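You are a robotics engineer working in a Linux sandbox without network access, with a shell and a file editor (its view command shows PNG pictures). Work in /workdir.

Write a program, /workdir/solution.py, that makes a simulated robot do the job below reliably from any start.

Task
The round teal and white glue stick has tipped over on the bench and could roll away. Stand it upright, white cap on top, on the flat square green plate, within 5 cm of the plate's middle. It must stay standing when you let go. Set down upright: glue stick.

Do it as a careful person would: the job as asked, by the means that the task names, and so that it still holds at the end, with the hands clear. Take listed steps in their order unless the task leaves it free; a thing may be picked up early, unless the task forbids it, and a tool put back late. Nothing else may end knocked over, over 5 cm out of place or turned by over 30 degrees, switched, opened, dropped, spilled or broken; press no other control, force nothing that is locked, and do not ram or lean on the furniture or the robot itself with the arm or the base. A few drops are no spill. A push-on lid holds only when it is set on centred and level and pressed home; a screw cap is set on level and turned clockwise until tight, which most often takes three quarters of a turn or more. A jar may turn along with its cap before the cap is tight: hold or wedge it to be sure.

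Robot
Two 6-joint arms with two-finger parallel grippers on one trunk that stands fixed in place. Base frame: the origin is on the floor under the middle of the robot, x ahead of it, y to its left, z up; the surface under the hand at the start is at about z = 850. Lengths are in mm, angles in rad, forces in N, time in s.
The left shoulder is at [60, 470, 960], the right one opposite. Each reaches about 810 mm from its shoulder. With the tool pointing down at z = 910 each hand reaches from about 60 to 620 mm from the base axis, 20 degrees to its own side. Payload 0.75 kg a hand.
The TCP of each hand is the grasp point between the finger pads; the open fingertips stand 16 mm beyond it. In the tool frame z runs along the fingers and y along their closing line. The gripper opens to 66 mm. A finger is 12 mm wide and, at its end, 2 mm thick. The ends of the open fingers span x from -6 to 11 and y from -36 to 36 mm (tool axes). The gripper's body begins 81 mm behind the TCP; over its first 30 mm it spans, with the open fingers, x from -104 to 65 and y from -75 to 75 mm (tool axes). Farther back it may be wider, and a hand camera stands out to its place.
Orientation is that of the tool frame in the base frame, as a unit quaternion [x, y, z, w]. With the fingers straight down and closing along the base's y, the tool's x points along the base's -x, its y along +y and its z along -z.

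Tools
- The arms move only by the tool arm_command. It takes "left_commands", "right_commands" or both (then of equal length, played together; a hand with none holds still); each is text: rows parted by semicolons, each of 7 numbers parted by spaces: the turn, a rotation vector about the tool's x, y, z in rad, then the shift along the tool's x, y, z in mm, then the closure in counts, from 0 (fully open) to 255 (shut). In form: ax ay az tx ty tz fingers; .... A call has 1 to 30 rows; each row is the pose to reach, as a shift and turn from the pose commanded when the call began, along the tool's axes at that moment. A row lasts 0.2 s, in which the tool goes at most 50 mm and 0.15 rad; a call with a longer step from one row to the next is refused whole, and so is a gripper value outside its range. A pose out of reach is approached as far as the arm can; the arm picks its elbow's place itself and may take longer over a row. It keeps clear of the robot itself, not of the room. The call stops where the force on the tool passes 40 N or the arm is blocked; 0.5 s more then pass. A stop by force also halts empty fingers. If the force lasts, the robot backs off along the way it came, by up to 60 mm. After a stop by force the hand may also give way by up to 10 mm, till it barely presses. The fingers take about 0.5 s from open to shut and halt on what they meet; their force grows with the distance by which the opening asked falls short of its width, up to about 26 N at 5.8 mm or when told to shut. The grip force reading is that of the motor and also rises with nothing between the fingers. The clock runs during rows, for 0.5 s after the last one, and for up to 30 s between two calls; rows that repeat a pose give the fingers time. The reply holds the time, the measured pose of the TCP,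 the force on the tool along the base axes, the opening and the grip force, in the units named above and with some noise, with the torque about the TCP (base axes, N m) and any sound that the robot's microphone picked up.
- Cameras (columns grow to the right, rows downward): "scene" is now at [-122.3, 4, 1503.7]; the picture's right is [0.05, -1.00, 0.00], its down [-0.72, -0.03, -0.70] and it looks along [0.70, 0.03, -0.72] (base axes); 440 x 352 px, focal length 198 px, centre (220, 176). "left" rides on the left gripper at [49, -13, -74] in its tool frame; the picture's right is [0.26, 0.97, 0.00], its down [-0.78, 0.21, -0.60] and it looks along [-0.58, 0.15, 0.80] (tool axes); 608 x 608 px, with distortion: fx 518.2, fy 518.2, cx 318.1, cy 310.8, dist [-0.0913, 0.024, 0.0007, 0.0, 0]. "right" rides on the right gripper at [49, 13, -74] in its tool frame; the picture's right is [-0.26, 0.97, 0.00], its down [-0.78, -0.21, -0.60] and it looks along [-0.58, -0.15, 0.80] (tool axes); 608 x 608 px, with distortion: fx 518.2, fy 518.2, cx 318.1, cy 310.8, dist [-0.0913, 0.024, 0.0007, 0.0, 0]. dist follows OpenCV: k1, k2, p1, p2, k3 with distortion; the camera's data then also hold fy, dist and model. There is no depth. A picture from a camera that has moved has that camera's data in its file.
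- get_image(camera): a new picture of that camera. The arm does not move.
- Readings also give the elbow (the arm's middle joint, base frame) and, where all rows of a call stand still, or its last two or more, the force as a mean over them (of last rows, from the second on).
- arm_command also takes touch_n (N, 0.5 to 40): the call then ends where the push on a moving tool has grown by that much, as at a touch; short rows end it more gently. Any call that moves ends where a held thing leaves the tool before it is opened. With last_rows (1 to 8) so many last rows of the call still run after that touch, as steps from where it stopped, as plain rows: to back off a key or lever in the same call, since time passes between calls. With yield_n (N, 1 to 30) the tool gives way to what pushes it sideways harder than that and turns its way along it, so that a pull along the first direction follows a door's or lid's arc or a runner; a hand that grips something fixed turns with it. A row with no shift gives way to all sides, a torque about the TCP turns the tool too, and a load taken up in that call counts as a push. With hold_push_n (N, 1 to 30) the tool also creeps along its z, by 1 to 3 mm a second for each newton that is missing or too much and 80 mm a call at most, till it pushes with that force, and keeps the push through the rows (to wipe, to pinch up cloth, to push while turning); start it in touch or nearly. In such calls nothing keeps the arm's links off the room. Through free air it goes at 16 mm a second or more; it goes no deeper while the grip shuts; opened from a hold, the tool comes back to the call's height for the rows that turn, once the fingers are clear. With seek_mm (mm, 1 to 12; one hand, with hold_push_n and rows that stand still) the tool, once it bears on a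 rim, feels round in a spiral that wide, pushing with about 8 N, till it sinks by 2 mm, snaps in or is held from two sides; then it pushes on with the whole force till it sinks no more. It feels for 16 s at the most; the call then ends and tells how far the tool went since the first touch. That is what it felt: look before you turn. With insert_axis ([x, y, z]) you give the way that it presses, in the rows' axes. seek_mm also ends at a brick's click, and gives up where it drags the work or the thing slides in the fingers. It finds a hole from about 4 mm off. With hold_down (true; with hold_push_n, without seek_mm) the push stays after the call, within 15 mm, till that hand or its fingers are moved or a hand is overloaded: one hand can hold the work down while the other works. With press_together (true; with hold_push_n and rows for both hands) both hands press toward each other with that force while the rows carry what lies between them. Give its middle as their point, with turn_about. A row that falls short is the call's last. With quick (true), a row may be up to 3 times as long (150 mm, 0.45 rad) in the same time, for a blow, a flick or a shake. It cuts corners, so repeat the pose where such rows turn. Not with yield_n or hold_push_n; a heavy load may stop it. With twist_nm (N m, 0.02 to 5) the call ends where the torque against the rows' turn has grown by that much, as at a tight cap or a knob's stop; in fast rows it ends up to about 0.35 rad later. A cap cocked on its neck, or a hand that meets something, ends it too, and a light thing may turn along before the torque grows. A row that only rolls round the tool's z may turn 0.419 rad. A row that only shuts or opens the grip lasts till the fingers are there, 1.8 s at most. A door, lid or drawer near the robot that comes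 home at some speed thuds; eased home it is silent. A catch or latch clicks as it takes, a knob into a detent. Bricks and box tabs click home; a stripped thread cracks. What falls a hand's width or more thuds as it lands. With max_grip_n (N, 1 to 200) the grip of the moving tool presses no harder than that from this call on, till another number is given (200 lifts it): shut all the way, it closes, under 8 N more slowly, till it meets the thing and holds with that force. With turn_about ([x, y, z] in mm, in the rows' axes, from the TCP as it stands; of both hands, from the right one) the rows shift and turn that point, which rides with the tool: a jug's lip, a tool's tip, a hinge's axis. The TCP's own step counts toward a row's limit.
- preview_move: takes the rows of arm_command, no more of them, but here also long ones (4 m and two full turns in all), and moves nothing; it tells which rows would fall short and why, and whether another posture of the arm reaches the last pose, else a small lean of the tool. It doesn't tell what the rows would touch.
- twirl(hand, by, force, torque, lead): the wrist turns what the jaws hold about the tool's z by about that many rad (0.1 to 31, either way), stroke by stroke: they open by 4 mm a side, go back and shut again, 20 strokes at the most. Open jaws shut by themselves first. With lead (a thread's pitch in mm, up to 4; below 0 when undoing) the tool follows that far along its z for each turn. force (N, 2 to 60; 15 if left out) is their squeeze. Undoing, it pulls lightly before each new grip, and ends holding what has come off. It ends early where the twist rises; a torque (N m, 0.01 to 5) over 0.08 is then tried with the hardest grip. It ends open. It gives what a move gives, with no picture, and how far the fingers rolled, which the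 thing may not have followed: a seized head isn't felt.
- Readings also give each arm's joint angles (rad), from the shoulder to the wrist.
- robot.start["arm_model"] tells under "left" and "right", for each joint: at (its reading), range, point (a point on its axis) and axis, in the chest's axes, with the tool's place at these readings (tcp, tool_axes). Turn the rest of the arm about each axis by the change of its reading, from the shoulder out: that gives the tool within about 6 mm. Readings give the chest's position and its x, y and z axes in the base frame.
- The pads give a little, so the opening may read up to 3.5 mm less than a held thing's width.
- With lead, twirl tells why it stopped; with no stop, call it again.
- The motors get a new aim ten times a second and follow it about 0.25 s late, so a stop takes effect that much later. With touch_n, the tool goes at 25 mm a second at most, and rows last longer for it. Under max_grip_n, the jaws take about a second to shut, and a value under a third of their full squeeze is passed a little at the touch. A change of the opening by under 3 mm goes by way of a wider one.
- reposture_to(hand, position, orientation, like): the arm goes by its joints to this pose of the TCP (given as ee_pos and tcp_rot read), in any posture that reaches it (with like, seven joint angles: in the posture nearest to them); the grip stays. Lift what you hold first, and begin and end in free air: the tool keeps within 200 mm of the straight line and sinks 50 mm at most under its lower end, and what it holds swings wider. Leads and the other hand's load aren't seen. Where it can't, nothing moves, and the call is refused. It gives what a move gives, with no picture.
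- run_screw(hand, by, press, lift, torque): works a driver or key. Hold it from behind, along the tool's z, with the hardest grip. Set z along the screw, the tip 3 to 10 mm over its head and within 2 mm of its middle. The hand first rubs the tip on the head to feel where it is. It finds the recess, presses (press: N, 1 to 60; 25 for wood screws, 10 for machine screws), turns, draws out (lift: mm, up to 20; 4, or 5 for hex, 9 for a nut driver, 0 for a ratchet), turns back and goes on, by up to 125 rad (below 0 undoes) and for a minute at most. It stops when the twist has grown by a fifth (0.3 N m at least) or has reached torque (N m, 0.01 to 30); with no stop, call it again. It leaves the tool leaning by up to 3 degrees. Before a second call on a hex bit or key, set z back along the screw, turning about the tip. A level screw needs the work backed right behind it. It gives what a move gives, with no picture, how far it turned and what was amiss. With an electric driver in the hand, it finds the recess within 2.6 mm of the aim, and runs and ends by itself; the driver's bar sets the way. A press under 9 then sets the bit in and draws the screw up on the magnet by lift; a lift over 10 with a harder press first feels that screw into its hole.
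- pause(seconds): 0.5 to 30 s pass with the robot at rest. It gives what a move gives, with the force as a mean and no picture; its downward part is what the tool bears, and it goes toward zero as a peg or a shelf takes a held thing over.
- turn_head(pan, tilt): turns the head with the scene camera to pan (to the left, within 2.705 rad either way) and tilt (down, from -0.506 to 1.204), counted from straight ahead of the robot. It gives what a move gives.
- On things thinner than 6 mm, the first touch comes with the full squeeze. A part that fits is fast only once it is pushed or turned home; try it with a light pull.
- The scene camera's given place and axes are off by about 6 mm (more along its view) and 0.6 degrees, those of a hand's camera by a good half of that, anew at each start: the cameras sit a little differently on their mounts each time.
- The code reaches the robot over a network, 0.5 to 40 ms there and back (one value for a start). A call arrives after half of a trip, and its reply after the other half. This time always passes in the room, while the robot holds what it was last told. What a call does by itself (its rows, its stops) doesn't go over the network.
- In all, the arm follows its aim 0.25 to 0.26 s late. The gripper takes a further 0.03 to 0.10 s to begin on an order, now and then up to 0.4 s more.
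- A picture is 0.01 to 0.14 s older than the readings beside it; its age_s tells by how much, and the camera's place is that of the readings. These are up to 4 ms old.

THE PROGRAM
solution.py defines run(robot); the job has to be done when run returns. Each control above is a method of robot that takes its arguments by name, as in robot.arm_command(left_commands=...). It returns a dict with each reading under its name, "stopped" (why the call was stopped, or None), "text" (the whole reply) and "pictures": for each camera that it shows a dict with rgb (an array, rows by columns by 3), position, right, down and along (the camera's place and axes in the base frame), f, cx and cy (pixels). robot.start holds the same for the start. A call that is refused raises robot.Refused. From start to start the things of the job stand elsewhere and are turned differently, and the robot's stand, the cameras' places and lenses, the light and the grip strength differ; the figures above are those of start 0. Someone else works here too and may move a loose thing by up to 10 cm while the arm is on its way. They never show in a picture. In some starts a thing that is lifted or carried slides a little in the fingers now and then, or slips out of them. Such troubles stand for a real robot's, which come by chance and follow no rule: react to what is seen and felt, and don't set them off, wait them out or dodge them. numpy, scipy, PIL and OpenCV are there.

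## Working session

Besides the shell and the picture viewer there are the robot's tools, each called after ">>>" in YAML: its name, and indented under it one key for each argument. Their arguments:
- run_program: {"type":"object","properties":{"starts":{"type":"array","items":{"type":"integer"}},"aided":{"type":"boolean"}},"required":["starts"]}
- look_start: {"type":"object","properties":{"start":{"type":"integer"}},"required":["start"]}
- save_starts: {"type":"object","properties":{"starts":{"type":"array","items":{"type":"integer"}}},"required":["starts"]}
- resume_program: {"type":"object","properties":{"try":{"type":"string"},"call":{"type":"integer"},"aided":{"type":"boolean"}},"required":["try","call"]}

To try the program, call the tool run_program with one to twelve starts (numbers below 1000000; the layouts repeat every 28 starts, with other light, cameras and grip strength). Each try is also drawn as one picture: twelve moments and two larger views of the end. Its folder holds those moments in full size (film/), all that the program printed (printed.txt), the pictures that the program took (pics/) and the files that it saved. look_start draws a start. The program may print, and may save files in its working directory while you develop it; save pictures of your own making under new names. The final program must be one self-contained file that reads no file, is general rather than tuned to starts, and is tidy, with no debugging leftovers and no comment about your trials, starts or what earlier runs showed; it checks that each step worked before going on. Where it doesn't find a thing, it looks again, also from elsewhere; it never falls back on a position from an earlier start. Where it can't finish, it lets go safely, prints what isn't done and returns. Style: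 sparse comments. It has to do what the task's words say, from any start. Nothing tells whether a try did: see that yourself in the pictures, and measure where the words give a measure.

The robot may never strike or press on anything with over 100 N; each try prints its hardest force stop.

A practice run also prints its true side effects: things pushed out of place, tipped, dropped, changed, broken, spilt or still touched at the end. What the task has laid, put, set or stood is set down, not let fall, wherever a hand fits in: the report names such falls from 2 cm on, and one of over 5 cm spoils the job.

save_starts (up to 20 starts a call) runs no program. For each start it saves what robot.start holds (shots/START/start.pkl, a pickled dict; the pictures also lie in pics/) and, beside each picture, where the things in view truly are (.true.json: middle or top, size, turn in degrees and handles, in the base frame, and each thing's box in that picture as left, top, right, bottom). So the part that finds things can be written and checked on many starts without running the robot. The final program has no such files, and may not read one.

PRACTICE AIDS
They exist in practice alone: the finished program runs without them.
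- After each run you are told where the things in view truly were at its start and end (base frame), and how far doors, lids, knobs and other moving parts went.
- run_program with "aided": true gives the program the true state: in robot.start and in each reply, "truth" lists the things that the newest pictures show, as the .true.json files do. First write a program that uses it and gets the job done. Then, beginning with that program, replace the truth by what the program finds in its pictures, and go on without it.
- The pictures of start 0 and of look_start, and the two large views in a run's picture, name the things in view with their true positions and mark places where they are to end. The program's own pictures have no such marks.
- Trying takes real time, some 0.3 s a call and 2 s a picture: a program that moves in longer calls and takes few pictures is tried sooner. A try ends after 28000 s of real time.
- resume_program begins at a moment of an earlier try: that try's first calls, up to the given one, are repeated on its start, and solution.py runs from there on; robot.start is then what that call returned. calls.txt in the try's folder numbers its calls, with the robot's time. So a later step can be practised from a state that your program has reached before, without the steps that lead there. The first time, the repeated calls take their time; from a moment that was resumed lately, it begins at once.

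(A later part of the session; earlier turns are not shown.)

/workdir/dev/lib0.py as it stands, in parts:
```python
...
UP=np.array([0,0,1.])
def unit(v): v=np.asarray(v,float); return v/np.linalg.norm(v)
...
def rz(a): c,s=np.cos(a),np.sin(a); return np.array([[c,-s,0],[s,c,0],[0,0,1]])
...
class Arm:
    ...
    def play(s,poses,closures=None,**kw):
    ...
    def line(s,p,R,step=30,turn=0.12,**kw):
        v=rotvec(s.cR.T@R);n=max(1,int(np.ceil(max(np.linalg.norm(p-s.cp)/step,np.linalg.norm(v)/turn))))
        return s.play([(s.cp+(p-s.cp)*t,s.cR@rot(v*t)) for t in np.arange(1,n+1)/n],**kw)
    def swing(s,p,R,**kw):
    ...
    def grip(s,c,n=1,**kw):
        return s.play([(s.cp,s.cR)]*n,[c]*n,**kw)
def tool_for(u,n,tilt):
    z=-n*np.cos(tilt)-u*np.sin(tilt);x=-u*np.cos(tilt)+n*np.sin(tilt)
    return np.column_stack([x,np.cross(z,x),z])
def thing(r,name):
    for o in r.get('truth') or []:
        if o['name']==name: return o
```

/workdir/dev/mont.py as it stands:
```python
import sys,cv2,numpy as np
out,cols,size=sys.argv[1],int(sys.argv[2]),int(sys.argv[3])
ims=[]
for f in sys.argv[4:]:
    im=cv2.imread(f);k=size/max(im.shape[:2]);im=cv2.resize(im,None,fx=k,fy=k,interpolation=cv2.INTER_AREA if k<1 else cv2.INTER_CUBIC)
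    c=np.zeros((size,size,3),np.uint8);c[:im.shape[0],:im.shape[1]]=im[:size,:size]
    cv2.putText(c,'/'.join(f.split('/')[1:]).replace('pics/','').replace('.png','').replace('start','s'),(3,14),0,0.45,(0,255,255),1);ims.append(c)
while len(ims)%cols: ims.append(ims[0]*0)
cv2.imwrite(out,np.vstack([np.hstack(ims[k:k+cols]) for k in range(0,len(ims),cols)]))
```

View /workdir/pics/m.png

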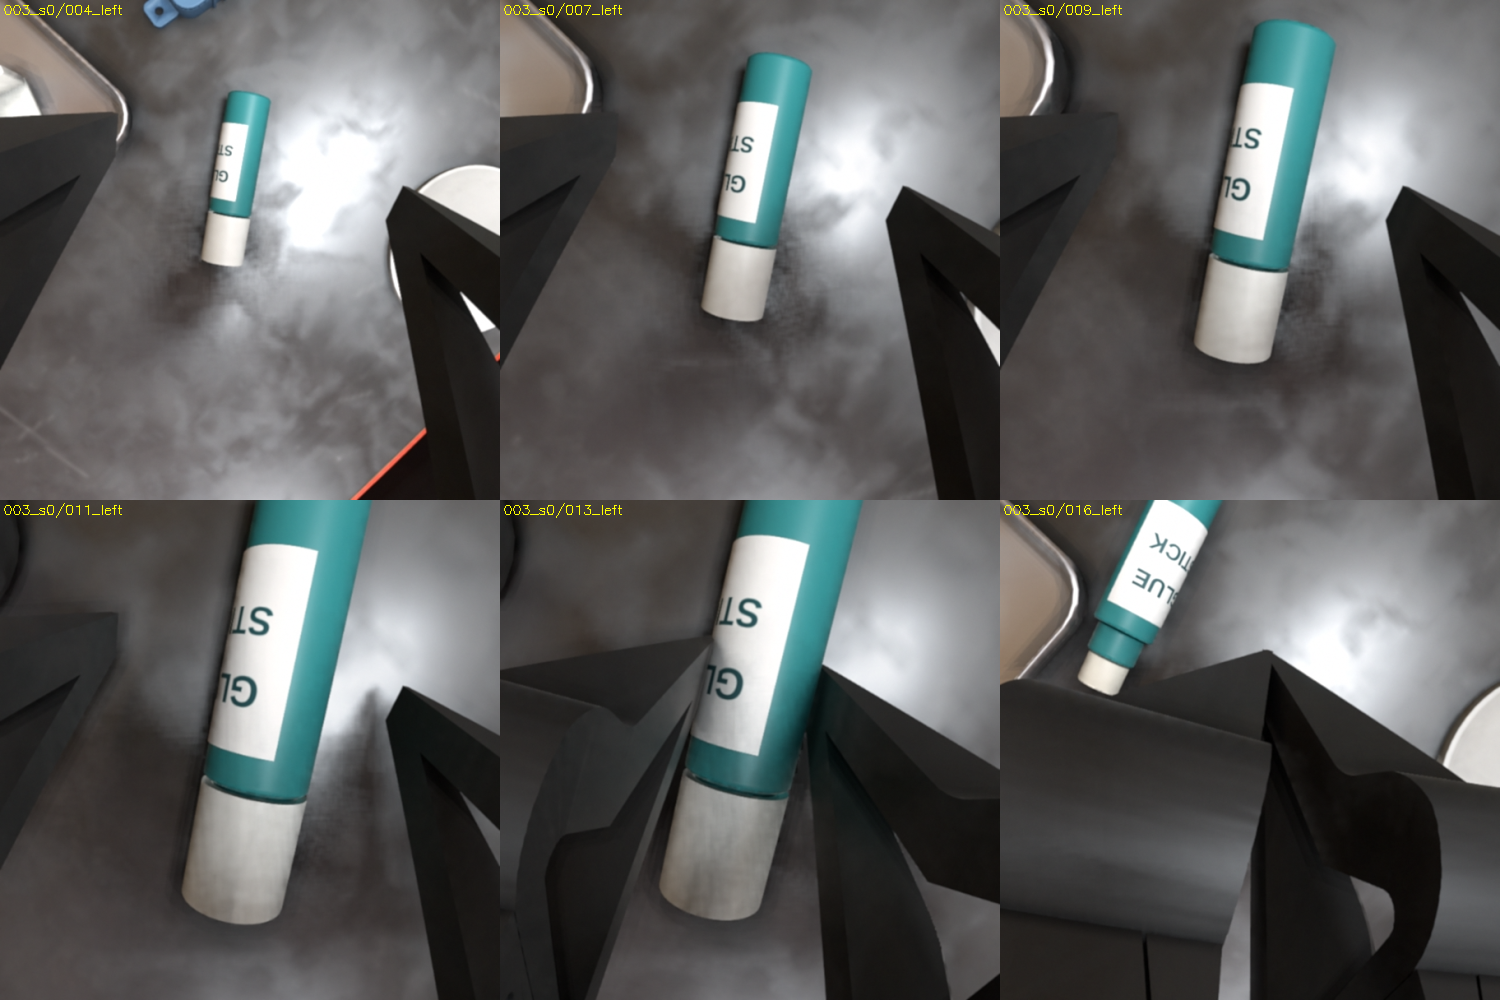

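```bash
cd /workdir; cat > dev/col.py <<'E'
import pickle,json,numpy as np,cv2
np.set_printoptions(precision=2,suppress=True,linewidth=160)
def proj(p,X):
    d=X-p['position'];x=d@p['right']/(d@p['along']);y=d@p['down']/(d@p['along'])
    if 'dist' in p:
        k=p['dist'];r2=x*x+y*y;g=1+k[0]*r2+k[1]*r2*r2;x,y=x*g,y*g
    return np.array([p['f']*x+p['cx'],p.get('fy',p['f'])*y+p['cy']])
for i in range(28):
    s=pickle.load(open(f'shots/{i}/start.pkl','rb'));line=f'{i:2d} '
    for c in ('scene','left','right'):
        p=s['pictures'][c];im=p['rgb'].astype(float)
        t={o['name']:o for o in json.load(open(f'shots/{i}/pics/000_{c}.true.json'))['things']}
        R,G,B=im.transpose(2,0,1);T=(np.minimum(G,B)-R-0.5*abs(G-B))/(G+B+20)
        if c!='right':
            o=t.get('glue stick')
            if o and 'box' in o:
                b=np.clip(o['box'],0,None);sub=T[b[1]:b[3]+1,b[0]:b[2]+1];m=sub>0.7*sub.max()
                line+=f"{c[0]} teal {np.median(im[b[1]:b[3]+1,b[0]:b[2]+1][m],0).astype(int)} {sub.max():.2f} "
                T[max(0,b[1]-4):b[3]+5,max(0,b[0]-4):b[2]+5]=0
            line+=f"other {cv2.blur(T,(2,2)).max():.2f} "
        if c!='left':
            o=t['smooth build plate'];u=proj(p,np.array(o['centre'])+[-40,0,0]).astype(int)
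            line+=f"{c[0]} plate {np.median(im[max(0,u[1]-3):u[1]+4,u[0]-3:u[0]+4].reshape(-1,3),0).astype(int)} "
    print(line)
E
python3 dev/col.py; cat runs/003_start0/pics/013_left.json
```

```text
 0 s teal [ 67 137 143] 0.28 other 0.07 s plate [ 95 131 109] l teal [ 58 140 143] 0.28 other 0.19 r plate [ 77 103  81] 
 1 s teal [ 61 124 130] 0.24 other 0.15 s plate [ 78 107  87] l teal [ 69 168 173] 0.29 other 0.08 r plate [ 76 102  85] 
 2 s teal [48 93 93] 0.26 other 0.14 s plate [66 93 74] l teal [ 54 135 137] 0.30 other 0.21 r plate [ 80 108  86] 
 3 s teal [ 45 100  96] 0.27 other 0.18 s plate [ 74 105  80] l teal [ 51 126 123] 0.28 other 0.19 r plate [67 92 68] 
 4 s teal [ 48 102 101] 0.24 other 0.13 s plate [64 94 74] l teal [ 54 133 128] 0.28 other 0.11 r plate [ 73 105  83] 
 5 s teal [ 61 118 119] 0.27 other 0.16 s plate [ 86 126 102] l teal [ 62 159 166] 0.31 other 0.11 r plate [ 86 131 107] 
 6 s teal [107 158 152] 0.15 other 0.09 s plate [76 96 72] l teal [ 89 196 190] 0.28 other 0.20 r plate [ 80 101  82] 
 7 s teal [ 49 102  99] 0.25 other 0.14 s plate [71 96 74] other 0.05 r plate [71 90 70] 
 8 s teal [ 63 127 129] 0.27 other 0.11 s plate [ 86 119  97] other 0.06 r plate [ 75 110  91] 
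 9 s teal [ 63 129 132] 0.25 other 0.10 s plate [ 87 126 102] l teal [ 61 149 154] 0.29 other 0.09 r plate [ 87 125 105] 
10 s teal [42 83 81] 0.25 other 0.12 s plate [70 99 77] l teal [ 58 154 163] 0.29 other 0.11 r plate [ 87 122  95] 
11 s teal [50 99 94] 0.21 other 0.13 s plate [ 73 104  78] l teal [ 54 132 127] 0.28 other 0.10 r plate [ 71 102  79] 
12 s teal [ 70 138 143] 0.23 other 0.11 s plate [ 74 100  81] l teal [ 67 151 148] 0.27 other 0.18 r plate [ 83 106  86] 
13 s teal [50 99 97] 0.22 other 0.11 s plate [ 80 108  84] l teal [ 59 143 144] 0.30 other 0.11 r plate [ 91 128 102] 
14 s teal [ 57 116 115] 0.23 other 0.14 s plate [69 94 73] l teal [ 64 154 156] 0.29 other 0.11 r plate [ 89 111  83] 
15 s teal [ 56 126 124] 0.27 other 0.14 s plate [ 73 103  81] l teal [ 64 155 152] 0.29 other 0.12 r plate [ 88 120  95] 
16 s teal [ 54 116 116] 0.25 other 0.15 s plate [65 88 69] l teal [ 52 127 131] 0.29 other 0.18 r plate [ 80 104  87] 
17 s teal [56 99 93] 0.18 other 0.11 s plate [ 79 109  81] l teal [ 49 121 115] 0.27 other 0.12 r plate [ 80 114  86] 
18 s teal [ 57 123 117] 0.25 other 0.18 s plate [ 82 120  91] l teal [ 60 144 138] 0.26 other 0.09 r plate [ 73 108  86] 
19 s teal [ 51 113 118] 0.26 other 0.11 s plate [ 85 124 102] other 0.06 r plate [ 86 122  98] 
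20 s teal [ 59 117 115] 0.25 other 0.11 s plate [ 87 122  95] other 0.07 r plate [ 88 124  95] 
21 s teal [ 64 122 114] 0.19 other 0.11 s plate [ 79 101  75] l teal [ 54 132 131] 0.29 other 0.09 r plate [69 93 72] 
22 s teal [49 99 96] 0.23 other 0.12 s plate [65 89 68] l teal [ 63 146 140] 0.27 other 0.11 r plate [63 84 65] 
23 s teal [ 64 137 138] 0.28 other 0.15 s plate [ 91 133 106] other 0.08 r plate [ 94 128  97] 
24 s teal [ 61 116 118] 0.25 other 0.12 s plate [ 78 109  86] l teal [ 65 153 157] 0.29 other 0.11 r plate [ 83 111  89] 
25 s teal [ 58 108 100] 0.19 other 0.14 s plate [71 97 71] other 0.06 r plate [ 89 120  91] 
26 s teal [ 55 113 115] 0.25 other 0.15 s plate [ 75 105  85] other 0.06 r plate [ 98 131 106] 
27 s teal [34 81 75] 0.30 other 0.16 s plate [ 92 127  95] other 0.07 r plate [ 93 126  98] 
{"position": [488.4, 319.8, 957.8], "right": [-0.6896, -0.7158, 0.1096], "down": [-0.69, 0.6955, 0.2006], "along": [-0.2198, 0.0628, -0.9735], "f": 518.2, "cx": 318.1, "cy": 310.8, "fy": 518.2, "dist": [-0.0913, 0.024, 0.0007, 0.0, 0], "model": "radial", "age_s": 0.042}
```

```bash
cd /workdir; cat > dev/vis0.py <<'E'
import numpy as np, cv2, json
from scipy.optimize import least_squares
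from lib0 import *
BODY_R,CAP_R,BODY_L,LENGTH=12.5,13.0,69.5,97.5
def load(f):
    p=json.load(open(f.replace('.png','.json')));p['rgb']=cv2.imread(f)[...,::-1];return p
class View:
    def __init__(s,pic):
        s.rgb=np.asarray(pic['rgb'],np.float32);s.pos=np.array(pic['position'],float)
        s.axes=np.array([pic['right'],pic['down'],pic['along']],float)
        s.f=np.array([pic['f'],pic.get('fy',pic['f'])]);s.c=np.array([pic['cx'],pic['cy']]);s.dist=np.array(pic.get('dist',np.zeros(5)),float)
        r,g,b=cv2.GaussianBlur(s.rgb,(0,0),0.7).transpose(2,0,1)
        s.tealness=(np.minimum(g,b)-r-0.5*abs(g-b))/(g+b+20)
    def project(s,X):
        d=(X-s.pos)@s.axes.T;x,y=d[...,0]/np.maximum(d[...,2],1),d[...,1]/np.maximum(d[...,2],1)
        k1,k2,p1,p2,k3=s.dist;r2=np.minimum(x*x+y*y,2);g=1+r2*(k1+r2*(k2+r2*k3))
        return np.stack([x*g+2*p1*x*y+p2*(r2+2*x*x),y*g+p1*(r2+2*y*y)+2*p2*x*y],-1)*s.f+s.c
    def rays(s,uv):
        K=np.array([[s.f[0],0,s.c[0]],[0,s.f[1],s.c[1]],[0,0,1]])
        n=cv2.undistortPoints(np.asarray(uv,float).reshape(-1,1,2),K,s.dist).reshape(-1,2)
        return np.column_stack([n,np.ones(len(n))])@s.axes
E
cat > dev/t1.py <<'E'
from vis0 import *
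import re
def toolR(p,hand='left'):
    C=np.array([[0.26,0.97,0],[-0.78,0.21,-0.60],[-0.58,0.15,0.80]])
    U,_,V=np.linalg.svd(C);C=U@V
    return np.array([p['right'],p['down'],p['along']]).T@C
for n in ('004','007','009','011','013'):
    p=load(f'../runs/003_start0/pics/{n}_left.png');v=View(p)
    im=p['rgb'][...,::-1].copy()
    cv2.imwrite(f'/tmp/{n}.png',im)
    print(n,p['position'])
p=load('../runs/003_start0/pics/009_left.png')
a=cv2.resize(p['rgb'][10:460,220:420,::-1],None,fx=2,fy=2,interpolation=cv2.INTER_CUBIC)
t=View(p).tealness[10:460,220:420]
b=cv2.resize(np.clip(t*800,0,255).astype(np.uint8),None,fx=2,fy=2)
cv2.imwrite('../pics/m.png',np.hstack([a,np.dstack([b]*3)]))
E
cd dev; python3 t1.py
```

```text
004 [488.5, 324.7, 1111.6]
007 [488.5, 324.3, 1026.0]
009 [489.4, 322.0, 991.3]
011 [488.9, 320.6, 958.6]
013 [488.4, 319.8, 957.8]
```

View /workdir/pics/m.png

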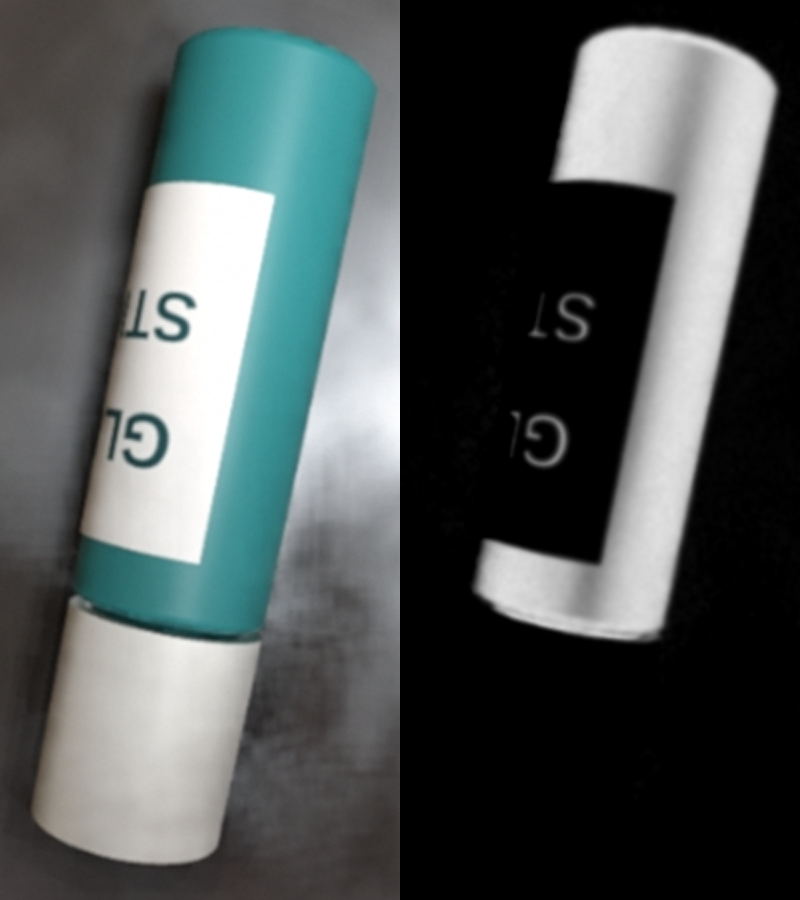

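```bash
cd /workdir/dev; cat >> vis0.py <<'E'
    def sample(s,img,uv):
        flat=uv.reshape(-1,2).astype(np.float32);n=len(flat)
        flat=np.resize(flat,(-(-n//1000),1000,2))
        out=cv2.remap(img,flat,None,cv2.INTER_LINEAR,borderMode=cv2.BORDER_REPLICATE)
        return out.reshape(-1,*img.shape[2:])[:n].reshape(uv.shape[:-1]+img.shape[2:])
    def inside(s,uv,m=2):
        h,w=s.tealness.shape
        return (uv[...,0]>m)&(uv[...,0]<w-1-m)&(uv[...,1]>m)&(uv[...,1]<h-1-m)
LABEL=(18.,62.)
def facing(view,foot,axis):
    d=view.pos-foot;along=np.sum(d*axis,-1,keepdims=True);d=d-along*axis;D=np.linalg.norm(d,axis=-1,keepdims=True)
    e1=d/D
    return e1,np.cross(axis,e1),D,along
def outline_spec(view,foot,axis):
    """rows: s, r, a0, a1 (angle = a0 + a1*rim angle), kind, end sign"""
    _,_,_,along=facing(view,foot,axis);rows=[]
    for side in(-1,1):
        for t in np.arange(3,68,2.5): rows.append((t,BODY_R,0,side,1 if LABEL[0]-2<t<LABEL[1]+2 else 0,0))
        for t in np.arange(72,96,2.5): rows.append((t,CAP_R,0,side,2,0))
    for a in np.linspace(-0.6,0.6,11):
        rows.append((0.3,BODY_R-0.3,*((np.pi,a) if along[0]<0 else (0,a)),0,-1))
        rows.append((LENGTH-0.3,CAP_R-0.3,*((np.pi,a) if along[0]>LENGTH else (0,a)),2,1))
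        rows.append((BODY_L,CAP_R,0,a,3,1))
    return np.array(rows)
def outline(view,foot,axis,spec,ds=0,da=0):
    e1,e2,D,_=facing(view,foot,axis);t,r=spec[:,0:1]+ds,spec[:,1:2]
    a=spec[:,2:3]+spec[:,3:4]*np.arccos(np.minimum(r/D,1))+da
    return view.project(foot+t*axis+r*(np.cos(a)*e1+np.sin(a)*e2))
def edges(view,foot,axis,spec,reach,teal,white):
    uv=outline(view,foot,axis,spec);ds=outline(view,foot,axis,spec,ds=1)-uv;da=outline(view,foot,axis,spec,da=0.05)-uv
    end=spec[:,5:6];tang=np.where(end!=0,da,ds);n=tang[:,::-1]*[1,-1];n/=np.linalg.norm(n,axis=1,keepdims=True)+1e-9
    out=np.where(end!=0,ds*end,uv-view.project(foot+spec[:,0:1]*axis));n*=np.where(np.sum(n*out,1,keepdims=True)<0,-1,1)
    off=np.arange(-reach-3,reach+3.01,0.5);P=uv[:,None]+n[:,None]*off[:,None]
    c,t,w=(view.sample(i,P) for i in(view.rgb,teal,white))
    mid=slice(6,-6);step=np.linalg.norm(c[:,8:-4]-c[:,4:-8],axis=-1);step=step/(step+30)
    ti,to,wi,wo=t[:,:-12],t[:,12:],w[:,:-12],w[:,12:];kind=spec[:,4:5]
    match=np.select([kind==0,kind==1,kind==2],[ti,np.maximum(ti,wi),wi],wo*view.sample(teal,P[:,:-12]-n[:,None]*2))*(1-to)
    score=step*match*view.inside(P[:,mid],4)
    k=np.argmax(score*(1-0.3*(off[mid]/reach)**2),1);rows=np.arange(len(k))
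    return uv+n*off[mid][k][:,None],n,score[rows,k]
def refine(view,foot,axis,teal,white,prior=None):
    for mm in(5,3,2,1.2):
        spec=outline_spec(view,foot,axis);px=view.f[0]/np.linalg.norm(foot+50*axis-view.pos)
        hit,n,w=edges(view,foot,axis,spec,max(2,round(mm*px)),teal,white)
        e1,e2,_,_=facing(view,foot,axis);mid=foot+50*axis
        def pose(x):
            u=unit(axis+(x[3]*e1+x[4]*e2)/50);return mid+x[:3]-50*u,u
        def res(x):
            f,u=pose(x);return np.concatenate([np.sqrt(w)*np.sum((outline(view,f,u,spec)-hit)*n,1),0.03*x,prior(f,u) if prior else []])
        x=least_squares(res,np.zeros(5),loss='cauchy',f_scale=max(0.5,0.15*mm*px),max_nfev=15).x
        foot,axis=pose(x)
    uv=outline(view,foot,axis,spec);err=np.sum((uv-hit)*n,1);good=(abs(err)<max(1.2,0.4*px))&(w>0.2)
    return foot,axis,good,uv,hit,spec
def masks(view,level=None):
    m=view.tealness>0.18;g=np.median(view.rgb[...,1][m])
    teal=np.clip((view.tealness-0.05)/0.1,0,1)
    white=np.clip((view.rgb.min(2)/g-0.65)/0.3,0,1).astype(np.float32)
    return teal,white
E
cat > t1.py <<'E'
from vis0 import *
import vis0
def toolR(p,hand='left'):
    C=np.array([[0.26,0.97,0],[-0.78,0.21,-0.60],[-0.58,0.15,0.80]])
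    U,_,V=np.linalg.svd(C);C=U@V
    return np.array([p['right'],p['down'],p['along']]).T@C
u0=unit([-np.sin(np.radians(33)),np.cos(np.radians(33)),0]);f0=np.array([474,320,862.6])-46.5*u0
ims=[]
for n in ('004','007','009','011','013'):
    p=load(f'../runs/003_start0/pics/{n}_left.png');v=View(p);teal,white=masks(v)
    f,u=f0,u0
    for k in range(3): f,u,good,uv,hit,spec=refine(v,f,u,teal,white)
    R=toolR(p);tcp=v.pos-R@[49,-13,-74]
    ft,ut=R.T@(f-tcp),R.T@u
    print(n,f+46.5*u,u,good.mean(),'in tool',ft-ut*ft[0]/ut[0],-ft[0]/ut[0],ut,np.degrees(np.arcsin(-ut[2])))
    im=p['rgb'][...,::-1].copy()
    for a,g in zip(uv,good): cv2.circle(im,(int(a[0]*16),int(a[1]*16)),20,(0,255,0) if g else (0,0,255),-1,cv2.LINE_AA,4)
    ims.append(im[:540,200:480]);f0,u0=f,u
cv2.imwrite('../pics/m.png',np.hstack(ims))
E
python3 t1.py
```

```text
004 [469.5  321.04 859.64] [-0.57  0.82  0.08] 0.8857142857142857 in tool [  0.    -3.07 187.16] -25.033782876949108 [-0.87  0.05 -0.49] 29.055559678976586
007 [472.98 316.83 860.2 ] [-0.56  0.83  0.07] 0.8761904761904762 in tool [ 0.    3.38 88.69] 17.385884055901933 [-0.87  0.03 -0.5 ] 29.742610388437452
009 [474.47 315.39 860.67] [-0.56  0.83  0.06] 0.8571428571428571 in tool [ 0.    2.83 48.25] 34.570658960190535 [-0.87  0.02 -0.49] 29.42815218722948
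011 [475.25 314.33 859.76] [-0.55  0.83  0.07] 0.6476190476190476 in tool [ 0.    1.9  11.74] 50.94026380922538 [-0.87  0.02 -0.5 ] 29.84642202909076
013 [477.58 315.06 856.62] [-0.55  0.83 -0.09] 0.580952380952381 in tool [ 0.   -1.19 15.03] 50.00549780176248 [-0.94  0.02 -0.35] 20.722618687692414
```

View /workdir/pics/m.png

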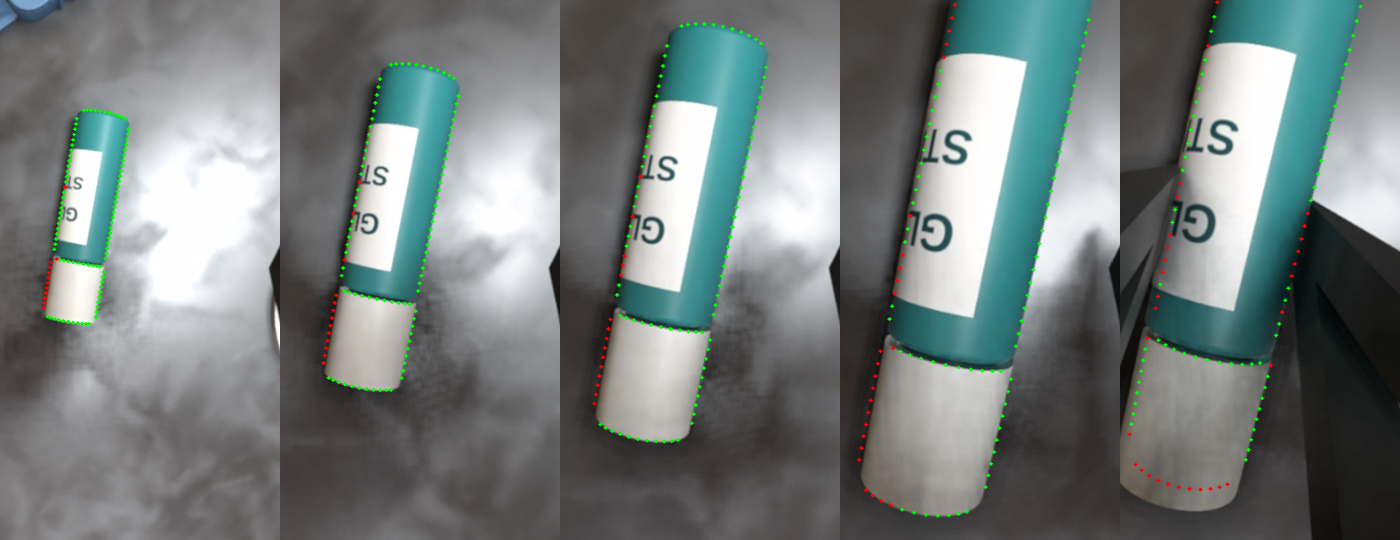

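```bash
cd /workdir/dev; cat > t2.py <<'E'
from vis0 import *
import vis0
u0=unit([-0.56,0.83,0.06]);f0=np.array([474,316,860.6])-46.5*u0
V=[View(load(f'../runs/003_start0/pics/{n}_left.png')) for n in('007','009','011')]
P=[(f0,u0)]*3
vis0.CAP_R=12.6
for it in range(4):
    D=[]
    for i,v in enumerate(V):
        teal,white=masks(v);f,u=P[i]
        f,u,*_=refine(v,f,u,teal,white);P[i]=f,u
        spec=outline_spec(v,f,u);px=v.f[0]/np.linalg.norm(f+50*u-v.pos)
        D.append(edges(v,f,u,spec,round(2*px),teal,white))
    def res(x):
        vis0.CAP_R,vis0.BODY_L,vis0.LENGTH=x[:3];out=[]
        for i,v in enumerate(V):
            f=P[i][0]+x[3+5*i:6+5*i];u=unit(P[i][1]+x[6+5*i]*UP/50+x[7+5*i]*np.cross(UP,P[i][1])/50)
            hit,n,w=D[i];out.append(np.sqrt(w)*np.sum((outline(v,f,u,outline_spec(v,f,u))-hit)*n,1))
        return np.concatenate(out)
    r=least_squares(res,np.r_[vis0.CAP_R,vis0.BODY_L,vis0.LENGTH,np.zeros(15)],loss='cauchy',f_scale=1);e=res(r.x)
    print(r.x[:3],np.median(abs(e)),[ (p[0]+46.5*p[1],p[1]) for p in P])
print(e.reshape(3,-1)[1].round(1))
E
python3 t2.py
```

```text
[12.32 69.81 99.92] 0.32473126298118266 [(array([472.92, 316.86, 860.35]), array([-0.56,  0.82,  0.07])), (array([474.42, 315.42, 860.81]), array([-0.56,  0.83,  0.06])), (array([475.17, 314.36, 859.92]), array([-0.55,  0.83,  0.07]))]
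[ 12.29  69.92 100.3 ] 0.4062518493604102 [(array([472.76, 316.07, 857.26]), array([-0.58,  0.81, -0.02])), (array([474.12, 314.87, 858.6 ]), array([-0.58,  0.82, -0.01])), (array([475.01, 313.93, 858.77]), array([-0.57,  0.82,  0.  ]))]
[ 12.31  69.93 100.48] 0.38923623467065105 [(array([472.79, 315.95, 856.89]), array([-0.58,  0.81, -0.03])), (array([474.11, 314.75, 858.24]), array([-0.58,  0.82, -0.02])), (array([475.08, 313.81, 858.76]), array([-0.57,  0.82, -0.  ]))]
[ 12.3   69.93 100.45] 0.4174874022306166 [(array([472.79, 315.91, 856.76]), array([-0.58,  0.81, -0.04])), (array([474.11, 314.73, 858.11]), array([-0.58,  0.82, -0.02])), (array([475.09, 313.77, 858.72]), array([-0.58,  0.82, -0.01]))]
[-0.1 -0.4 -0.4 -0.4 -0.5 -0.5 -0.  -0.  -0.  -0.  -0.  -0.  -0.  -0.   0.4  0.4  0.4  0.4  0.4  0.4  0.4  0.4  0.4  0.4 -0.   0.4 -0.  -0.  -0.5 -0.5 -0.4
 -0.4  0.   0.   0.   0.4  0.7  2.3  0.4  0.4  0.   0.   0.  -0.4  0.  -0.4 -0.4  0.  -0.4  0.6 -0.4 -0.4 -0.8  3.4  3.1  4.6 -1.1  0.  -0.4  0.4 -2.  -1.9
  0.4  0.   0.4  0.7  0.4  0.3  0.3  1.3  0.7  1.   0.7 -0.4 -0.4  0.3  0.  -0.5 -0.1  0.5 -0.   0.3 -0.  -0.  -0.5  0.5 -0.  -0.4  0.4  0.5 -0.4  0.5  0.5
 -0.1 -0.   0.5 -0.4 -0.5  0.  -0.1 -1.3 -0.4  0.7 -1.8 -0.9]
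```

```bash
cd /workdir; sed -i 's/^BODY_R,CAP_R,BODY_L,LENGTH=.*/BODY_R,CAP_R,BODY_L,LENGTH=12.5,12.4,70.,99.5/' dev/vis0.py; cat > dev/try2.py <<'E'
def see(arm,f,u,tag):
    r=arm.robot.get_image(camera=arm.hand);v=View(r['pictures'][arm.hand]);teal,white=masks(v)
    for k in range(3): f,u,good,*_=refine(v,f,u,teal,white)
    ft,ut=arm.R.T@(f-arm.p),arm.R.T@u
    print('SEE',tag,f+46.5*u,u,round(good.mean(),2),'in tool',ft-ut*ft[0]/ut[0],round(-ft[0]/ut[0],1),ut,np.degrees(np.arcsin(-ut[2])).round(1),'truth',[(thing(r,n) or {}).get(k) for n,k in(('glue stick','centre'),('glue stick cap','centre'),('glue stick','tilt'))])
    return f,u,ft,ut
def run(robot):
    L=Arm(robot,'left');Rr=Arm(robot,'right')
    st=robot.start
    c=np.array(thing(st,'glue stick')['centre']);u=unit(np.array(thing(st,'glue stick cap')['centre'])-c)
    pl=np.array(thing(st,'smooth build plate')['centre'])
    Rr.swing(np.array([330,-480,1100.]),Rr.cR)
    f=c-46.5*u
    R=tool_for(u,UP,0)
    L.swing(c+u*10+UP*160,R)
    L.line(c+u*0+UP*60,R)
    see(L,f,u,'upright tool')
    tilt=np.radians(25)
    R=tool_for(u,UP,tilt)
    L.line(c+u*0+UP*70,R)
    f,u2,*_=see(L,f,u,'70')
    L.line(c+u*5+UP*30,R,step=10)
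    f,u2,*_=see(L,f,u2,'30')
    g=f+52*u2
    L.line(g+UP*12-(L.p-L.cp),R,step=5)
    for k in range(5):
        L.line(L.cp-UP*3,R,step=3)
        see(L,f,u2,'down')
    L.grip(255)
    f,u2,ft,ut=see(L,f,u2,'shut')
    for k in range(3):
        L.line(L.cp+UP*20,R,step=8)
        f,u2,ft,ut=see(L,L.p+L.R@ft,L.R@ut,'lift')
    if L.width<5: return
    L.line(L.cp+UP*40,R,step=10)
    out=unit((pl-L.kin.shoulder)*[1,1,0]);out=rz(0.3)@out
    R2=tool_for(UP,-out,tilt)
    L.swing(pl+UP*110,R2)
    f,u2,ft,ut=see(L,L.p+L.R@ft,L.R@ut,'over')
    r=robot.get_image(camera='scene')
    L.line(pl+UP*85,R2,step=10)
    L.line(pl+UP*35,R2,step=4,touch_n=3)
    f,u2,ft,ut=see(L,L.p+L.R@ft,L.R@ut,'touch')
    L.line(L.cp-UP*10,R2,step=2,touch_n=3)
    f,u2,ft,ut=see(L,L.p+L.R@ft,L.R@ut,'touch')
    L.play([(L.cp,L.cR)]*6,[160,150,140,120,80,0])
    f,u2,ft,ut=see(L,f,u2,'open')
    L.line(L.cp-R2[:,2]*80,R2,step=10)
    f,u2,ft,ut=see(L,f,u2,'back')
    r=robot.get_image(camera='scene')
E
cat dev/lib0.py <(grep -v "from lib0" dev/vis0.py) dev/try2.py > solution.py
```

```text
(no output)
```

>>> run_program:
  starts: [0]
  aided: true

```text
start 0: the program ran to its end; ended at 40 s after 41 calls; force stops 1, the hardest at 40 N; side effects: none; picture: runs/004_start0/film.png
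truly, at the start (base frame, mm): glue stick middle [474.0, 320.0, 863.0], turned 33.0 degrees; smooth build plate middle [435.0, -125.0, 851.0], turned -97.0 degrees; funnel middle [327.0, 238.0, 912.0], turned -89.0 degrees; glue stick cap middle [454.0, 351.0, 863.0], turned 33.0 degrees; cured resin cover middle [580.0, 220.0, 858.0], turned -101.0 degrees
truly, at the end (base frame, mm): glue stick middle [433.0, -129.0, 898.0], turned -54.0 degrees; smooth build plate middle [435.0, -125.0, 851.0], turned -97.0 degrees; glue stick cap middle [433.0, -129.0, 935.0], turned -54.0 degrees; funnel middle [327.0, 238.0, 912.0], turned -89.0 degrees; scrap tub middle [700.0, -180.0, 880.0], turned -90.0 degrees; sponge middle [720.0, -20.0, 866.0]; cured resin cover middle [580.0, 220.0, 858.0], turned -101.0 degrees; microfibre cloth middle [652.0, -432.0, 853.0], its own corners [[532.0, -309.0, 853.0], [527.0, -543.0, 854.0], [764.0, -550.0, 853.0], [769.0, -316.0, 853.0]], 100% lying open; worn build platform middle [620.0, -680.0, 895.0], turned -90.0 degrees
truly, parts that move: top drawer unit drawer slides from 0 (shut) to 375 (open) mm: 0 at the start, 0 to 0 on the way, 0 at the end; second drawer unit drawer slides from 0 (shut) to 375 (open) mm: 0 at the start, 0 to 0 on the way, 0 at the end
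316.28 903.21] [-0.53  0.84  0.1 ] 0.45 in tool [ 0.   -0.72  8.52] 48.5 [-0.87 -0.   -0.49] 29.5 truth [[472.0, 320.0, 910.0], [453.0, 351.0, 911.0], 88]
t 24.6 left p [469.4 320.1 951.2] err [ -2.5  -0.2 -12.5] rerr [ 0.29  1.37 -0.64] q [0.21 0.14 1.83 0.39 0.92 2.15] F [-0.8  0.5 -8.9] w 23.5 26.4 []
swing to [ 1.11  0.75  1.14 -1.19  0.39  1.34]
min z 946.518661674701
t 30.5 left p [ 432.8 -122.4  956.7] err [-2.2  2.6 -4.3] rerr [0.79 0.21 0.13] q [ 1.11  0.74  1.15 -1.19  0.4   1.33] F [-7.4 15.5  2.6] w 23.5 26.2 []
SEE over [ 430.67 -124.75  944.66] [-0.19  0.09  0.98] 0.44 in tool [ 0.   -3.85 -3.16] 60.2 [-0.79 -0.04 -0.61] 37.3 truth [[432.0, -128.0, 946.0], [431.0, -128.0, 983.0], 2]
t 31.8 left p [ 434.  -125.2  940.1] err [-1.  -0.2  4.1] rerr [ 0.24 -0.44 -0.1 ] q [ 1.11  0.78  1.16 -1.32  0.38  1.47] F [ 0.8 -3.3  4.1] w 23.5 26.3 []
STOP stopped in row 8 (left hand): the force on the tool changed by as much as was asked; the commanded pose now lies on the row's line, as far along as the tool got
t 33.9 left p [ 432.9 -124.   911.4] err [0. 0. 0.] rerr [0. 0. 0.] q [ 1.11  0.82  1.18 -1.41  0.37  1.57] F [-2.7  5.9 -0.9] w 23.5 25.7 []
SEE touch [ 432.42 -127.54  898.49] [-0.28  0.14  0.95] 0.5 in tool [ 0.   -4.19 -2.85] 61.4 [-0.72 -0.07 -0.69] 43.3 truth [[432.0, -129.0, 900.0], [431.0, -129.0, 936.0], 2]
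STOP stopped in row 3 (left hand): the force on the tool changed by as much as was asked; the commanded pose now lies on the row's line, as far along as the tool got
t 35.0 left p [ 432.9 -124.9  912.2] err [0. 0. 0.] rerr [0. 0. 0.] q [ 1.11  0.82  1.18 -1.42  0.37  1.58] F [ 2.6 -7.4  0. ] w 23.5 26.5 []
SEE touch [ 432.12 -127.84  898.78] [-0.27  0.13  0.95] 0.47 in tool [ 0.   -3.96 -3.63] 62.2 [-0.73 -0.07 -0.68] 42.7 truth [[431.0, -129.0, 900.0], [430.0, -130.0, 937.0], 2]
t 37.3 left p [ 432.2 -125.2  911.8] err [-0.7 -0.3 -0.4] rerr [-0.57 -0.16  0.13] q [ 1.11  0.82  1.19 -1.46  0.36  1.62] F [ 1.7 -3.1 -0.5] w 65.7 0.1 []
SEE open [ 432.93 -127.55  898.19] [-0.3   0.17  0.94] 0.5 in tool [ 0.   -2.39 -3.8 ] 62.7 [-0.7  -0.06 -0.71] 45.0 truth [[433.0, -129.0, 898.0], [433.0, -129.0, 935.0], 0]
t 39.5 left p [377.1 -78.2 933. ] err [ -0.75  -0.49 -13.01] rerr [ 0.53  0.34 -0.09] q [ 1.18  0.58  1.56 -1.73  0.42  1.95] F [  8.1 -15.9  -4.9] w 65.7 0.1 []
SEE back [ 439.13 -129.98  898.64] [ 0.04 -0.    1.  ] 0.7 in tool [ 0.    0.94 89.43] 42.2 [-0.92  0.03 -0.4 ] 23.6 truth [[433.0, -129.0, 898.0], [433.0, -129.0, 935.0], 0]
```

```bash
cd /workdir; head -32 runs/004_start0/printed.txt | cut -c1-210; ls runs/004_start0/pics/*.png | xargs -n1 basename | tr '\n' ' '; python3 dev/mont.py pics/m.png 4 380 $(ls runs/004_start0/pics/*_left.png | sed -n '2p;9,10p;13,14p;16,18p')
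```

```text
swing to [-0.03 -0.28  1.74 -0.01  1.7  -0.03]
min z 1091.5
t 3.8 right p [ 332.1 -480.3 1095.4] err [ 2.1 -0.3 -4.6] rerr [ 1.14  0.69 -0.12] q [-0.04 -0.27  1.74  0.01  1.69 -0.04] F [12.9  0.2  9.4] w 65.7 0.1 []
swing to [ 0.33  0.25  1.36 -0.    1.53  2.48]
min z 1022.9999999999997
t 8.4 left p [ 467.3  328.8 1027.4] err [-1.28  0.4   4.4 ] rerr [-0.82 -0.07 -0.06] q [0.33 0.24 1.36 0.01 1.53 2.47] F [ 2.6 -1.3  5.6] w 65.8 0.0 []
t 9.7 left p [475.  321.8 929.2] err [1.  1.8 6.2] rerr [-0.62 -0.18  0.2 ] q [0.34 0.33 1.56 0.01 1.24 2.48] F [3.4 0.8 5.3] w 65.8 0.1 []
SEE upright tool [477.57 322.06 861.2 ] [-0.59  0.81  0.03] 0.76 in tool [ 0.   -2.49 67.99] 46.9 [-1.    0.06 -0.04] 2.1 truth [[474.0, 320.0, 863.0], [454.0, 351.0, 863.0], 90]
t 11.1 left p [473.8 318.4 924.1] err [-0.2 -1.6 -8.9] rerr [ 0.04  1.82 -0.22] q [0.21 0.19 1.85 0.42 0.85 2.12] F [15.1 -3.5 -1.1] w 65.8 0.1 []
SEE 70 [473.42 316.37 858.65] [-0.58  0.82  0.02] 0.87 in tool [ 0.   -1.58 72.15] 18.6 [-0.91  0.05 -0.42] 24.9 truth [[474.0, 320.0, 863.0], [454.0, 351.0, 863.0], 90]
t 12.8 left p [471.6 321.7 898.4] err [ 0.31 -2.5   5.4 ] rerr [-0.66  0.07 -0.15] q [0.2  0.21 1.93 0.48 0.74 2.03] F [ 3.1 -0.9  5.8] w 65.8 0.1 []
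SEE 30 [474.37 314.85 859.14] [-0.57  0.82  0.02] 0.87 in tool [-0.    0.63 43.72] 34.9 [-0.89  0.04 -0.45] 26.4 truth [[474.0, 320.0, 863.0], [454.0, 351.0, 863.0], 90]
t 14.6 left p [472.5 321.3 872.5] err [ 1.58 -0.57  6.67] rerr [-0.64 -0.03  0.13] q [0.2  0.26 1.96 0.53 0.67 1.97] F [ 3.4 -0.3  6. ] w 65.8 0.0 []
t 15.3 left p [471.8 321.2 868.5] err [ 0.88 -0.67  5.67] rerr [-0.59  0.07  0.12] q [0.2  0.27 1.96 0.53 0.66 1.97] F [2.9 0.2 6.6] w 65.8 0.0 []
SEE down [475.46 313.86 859.31] [-0.57  0.82  0.03] 0.69 in tool [ 0.    0.96 10.07] 50.3 [-0.89  0.03 -0.45] 26.9 truth [[474.0, 320.0, 863.0], [454.0, 351.0, 863.0], 90]
t 16.1 left p [471.5 321.2 865.7] err [ 0.58 -0.67  5.87] rerr [-0.59  0.07  0.12] q [0.2  0.27 1.97 0.54 0.65 1.96] F [3.4 0.  6.8] w 65.8 0.1 []
SEE down [475.7  313.8  859.58] [-0.57  0.82  0.02] 0.67 in tool [0.   0.61 6.65] 52.1 [-0.89  0.03 -0.45] 26.7 truth [[474.0, 320.0, 863.0], [454.0, 351.0, 863.0], 90]
t 16.9 left p [471.9 321.1 864.3] err [ 0.98 -0.77  7.47] rerr [-0.69 -0.16 -0.01] q [0.2  0.28 1.97 0.55 0.65 1.95] F [ 2.4  2.2 10.2] w 65.8 0.1 []
SEE down [475.71 313.69 859.7 ] [-0.57  0.82  0.02] 0.67 in tool [0.   0.98 4.96] 52.7 [-0.89  0.03 -0.45] 26.9 truth [[474.0, 320.0, 863.0], [454.0, 351.0, 863.0], 90]
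t 17.7 left p [472.4 320.8 864.3] err [ 1.48 -1.07 10.47] rerr [-0.88 -0.34 -0.16] q [0.2  0.28 1.97 0.55 0.64 1.94] F [-0.7  3.8 16.9] w 65.8 0.2 []
SEE down [476.   313.9  859.71] [-0.57  0.82  0.02] 0.69 in tool [0.   0.86 4.97] 52.1 [-0.89  0.03 -0.46] 27.2 truth [[474.0, 320.0, 863.0], [454.0, 351.0, 863.0], 90]
t 18.6 left p [472.4 320.7 863.9] err [ 1.48 -1.17 13.07] rerr [-0.99 -0.54 -0.13] q [0.2  0.28 1.97 0.56 0.64 1.93] F [-2.6  5.3 22.3] w 65.8 0.0 []
SEE down [475.98 313.54 859.53] [-0.57  0.82  0.02] 0.7 in tool [0.   1.04 4.73] 52.4 [-0.89  0.03 -0.46] 27.3 truth [[474.0, 320.0, 863.0], [454.0, 351.0, 863.0], 90]
STOP stopped in row 1 (left hand): the force on the tool passed its limit at 40 N (the readings are from after the stop); the commanded pose is now the measured one
t 19.4 left p [471.9 320.3 863.7] err [0. 0. 0.] rerr [0. 0. 0.] q [0.2  0.28 1.98 0.57 0.63 1.93] F [-3.2  1.4 -1.6] w 52.9 0.1 []
SEE shut [473.26 312.15 859.3 ] [-0.51  0.86  0.02] 0.63 in tool [0.   3.08 4.78] 52.0 [-0.89 -0.04 -0.46] 27.6 truth [[472.0, 319.0, 863.0], [454.0, 351.0, 863.0], 90]
t 20.7 left p [467.5 321.  871.8] err [ -4.4   0.7 -11.9] rerr [ 0.1   1.4  -0.24] q [0.21 0.26 1.96 0.5  0.69 2.  ] F [ 0.   1.3 -9.5] w 23.5 25.4 []
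SEE lift [470.71 316.49 863.69] [-0.53  0.84  0.09] 0.45 in tool [ 0.   -0.44  8.67] 48.5 [-0.87 -0.   -0.49] 29.6 truth [[471.0, 321.0, 870.0], [452.0, 353.0, 872.0], 88]
t 21.9 left p [467.  320.7 891.7] err [ -4.9   0.4 -12. ] rerr [ 0.11  1.37 -0.4 ] q [0.21 0.22 1.93 0.47 0.75 2.04] F [-2.   0.1 -8.7] w 23.5 25.9 []
SEE lift [472.1  315.43 887.35] [-0.54  0.84  0.05] 0.59 in tool [ 0.   -1.52  4.41] 51.9 [-0.89  0.01 -0.46] 27.3 truth [[470.0, 321.0, 891.0], [451.0, 352.0, 892.0], 88]
t 23.1 left p [468.8 320.6 911.2] err [ -3.1   0.3 -12.5] rerr [ 0.26  1.42 -0.39] q [0.21 0.19 1.9  0.43 0.81 2.09] F [-0.2  0.8 -9.4] w 23.5 26.1 []
SEE lift [472.22 316.28 903.21] [-0.53  0.84  0.1 ] 0.45 in tool [ 0.   -0.72  8.52] 48.5 [-0.87 -0.   -0.49] 29.5 truth [[472.0, 320.0, 910.0], [453.0, 351.0, 911.0], 88]
000_left.png 000_right.png 000_scene.png 005_left.png 007_left.png 009_left.png 013_left.png 015_left.png 017_left.png 019_left.png 021_left.png 023_left.png 026_left.png 028_left.png 030_left.png 034_left.png 035_scene.png 038_left.png 040_left.png 043_left.png 045_left.png 046_scene.png 
```

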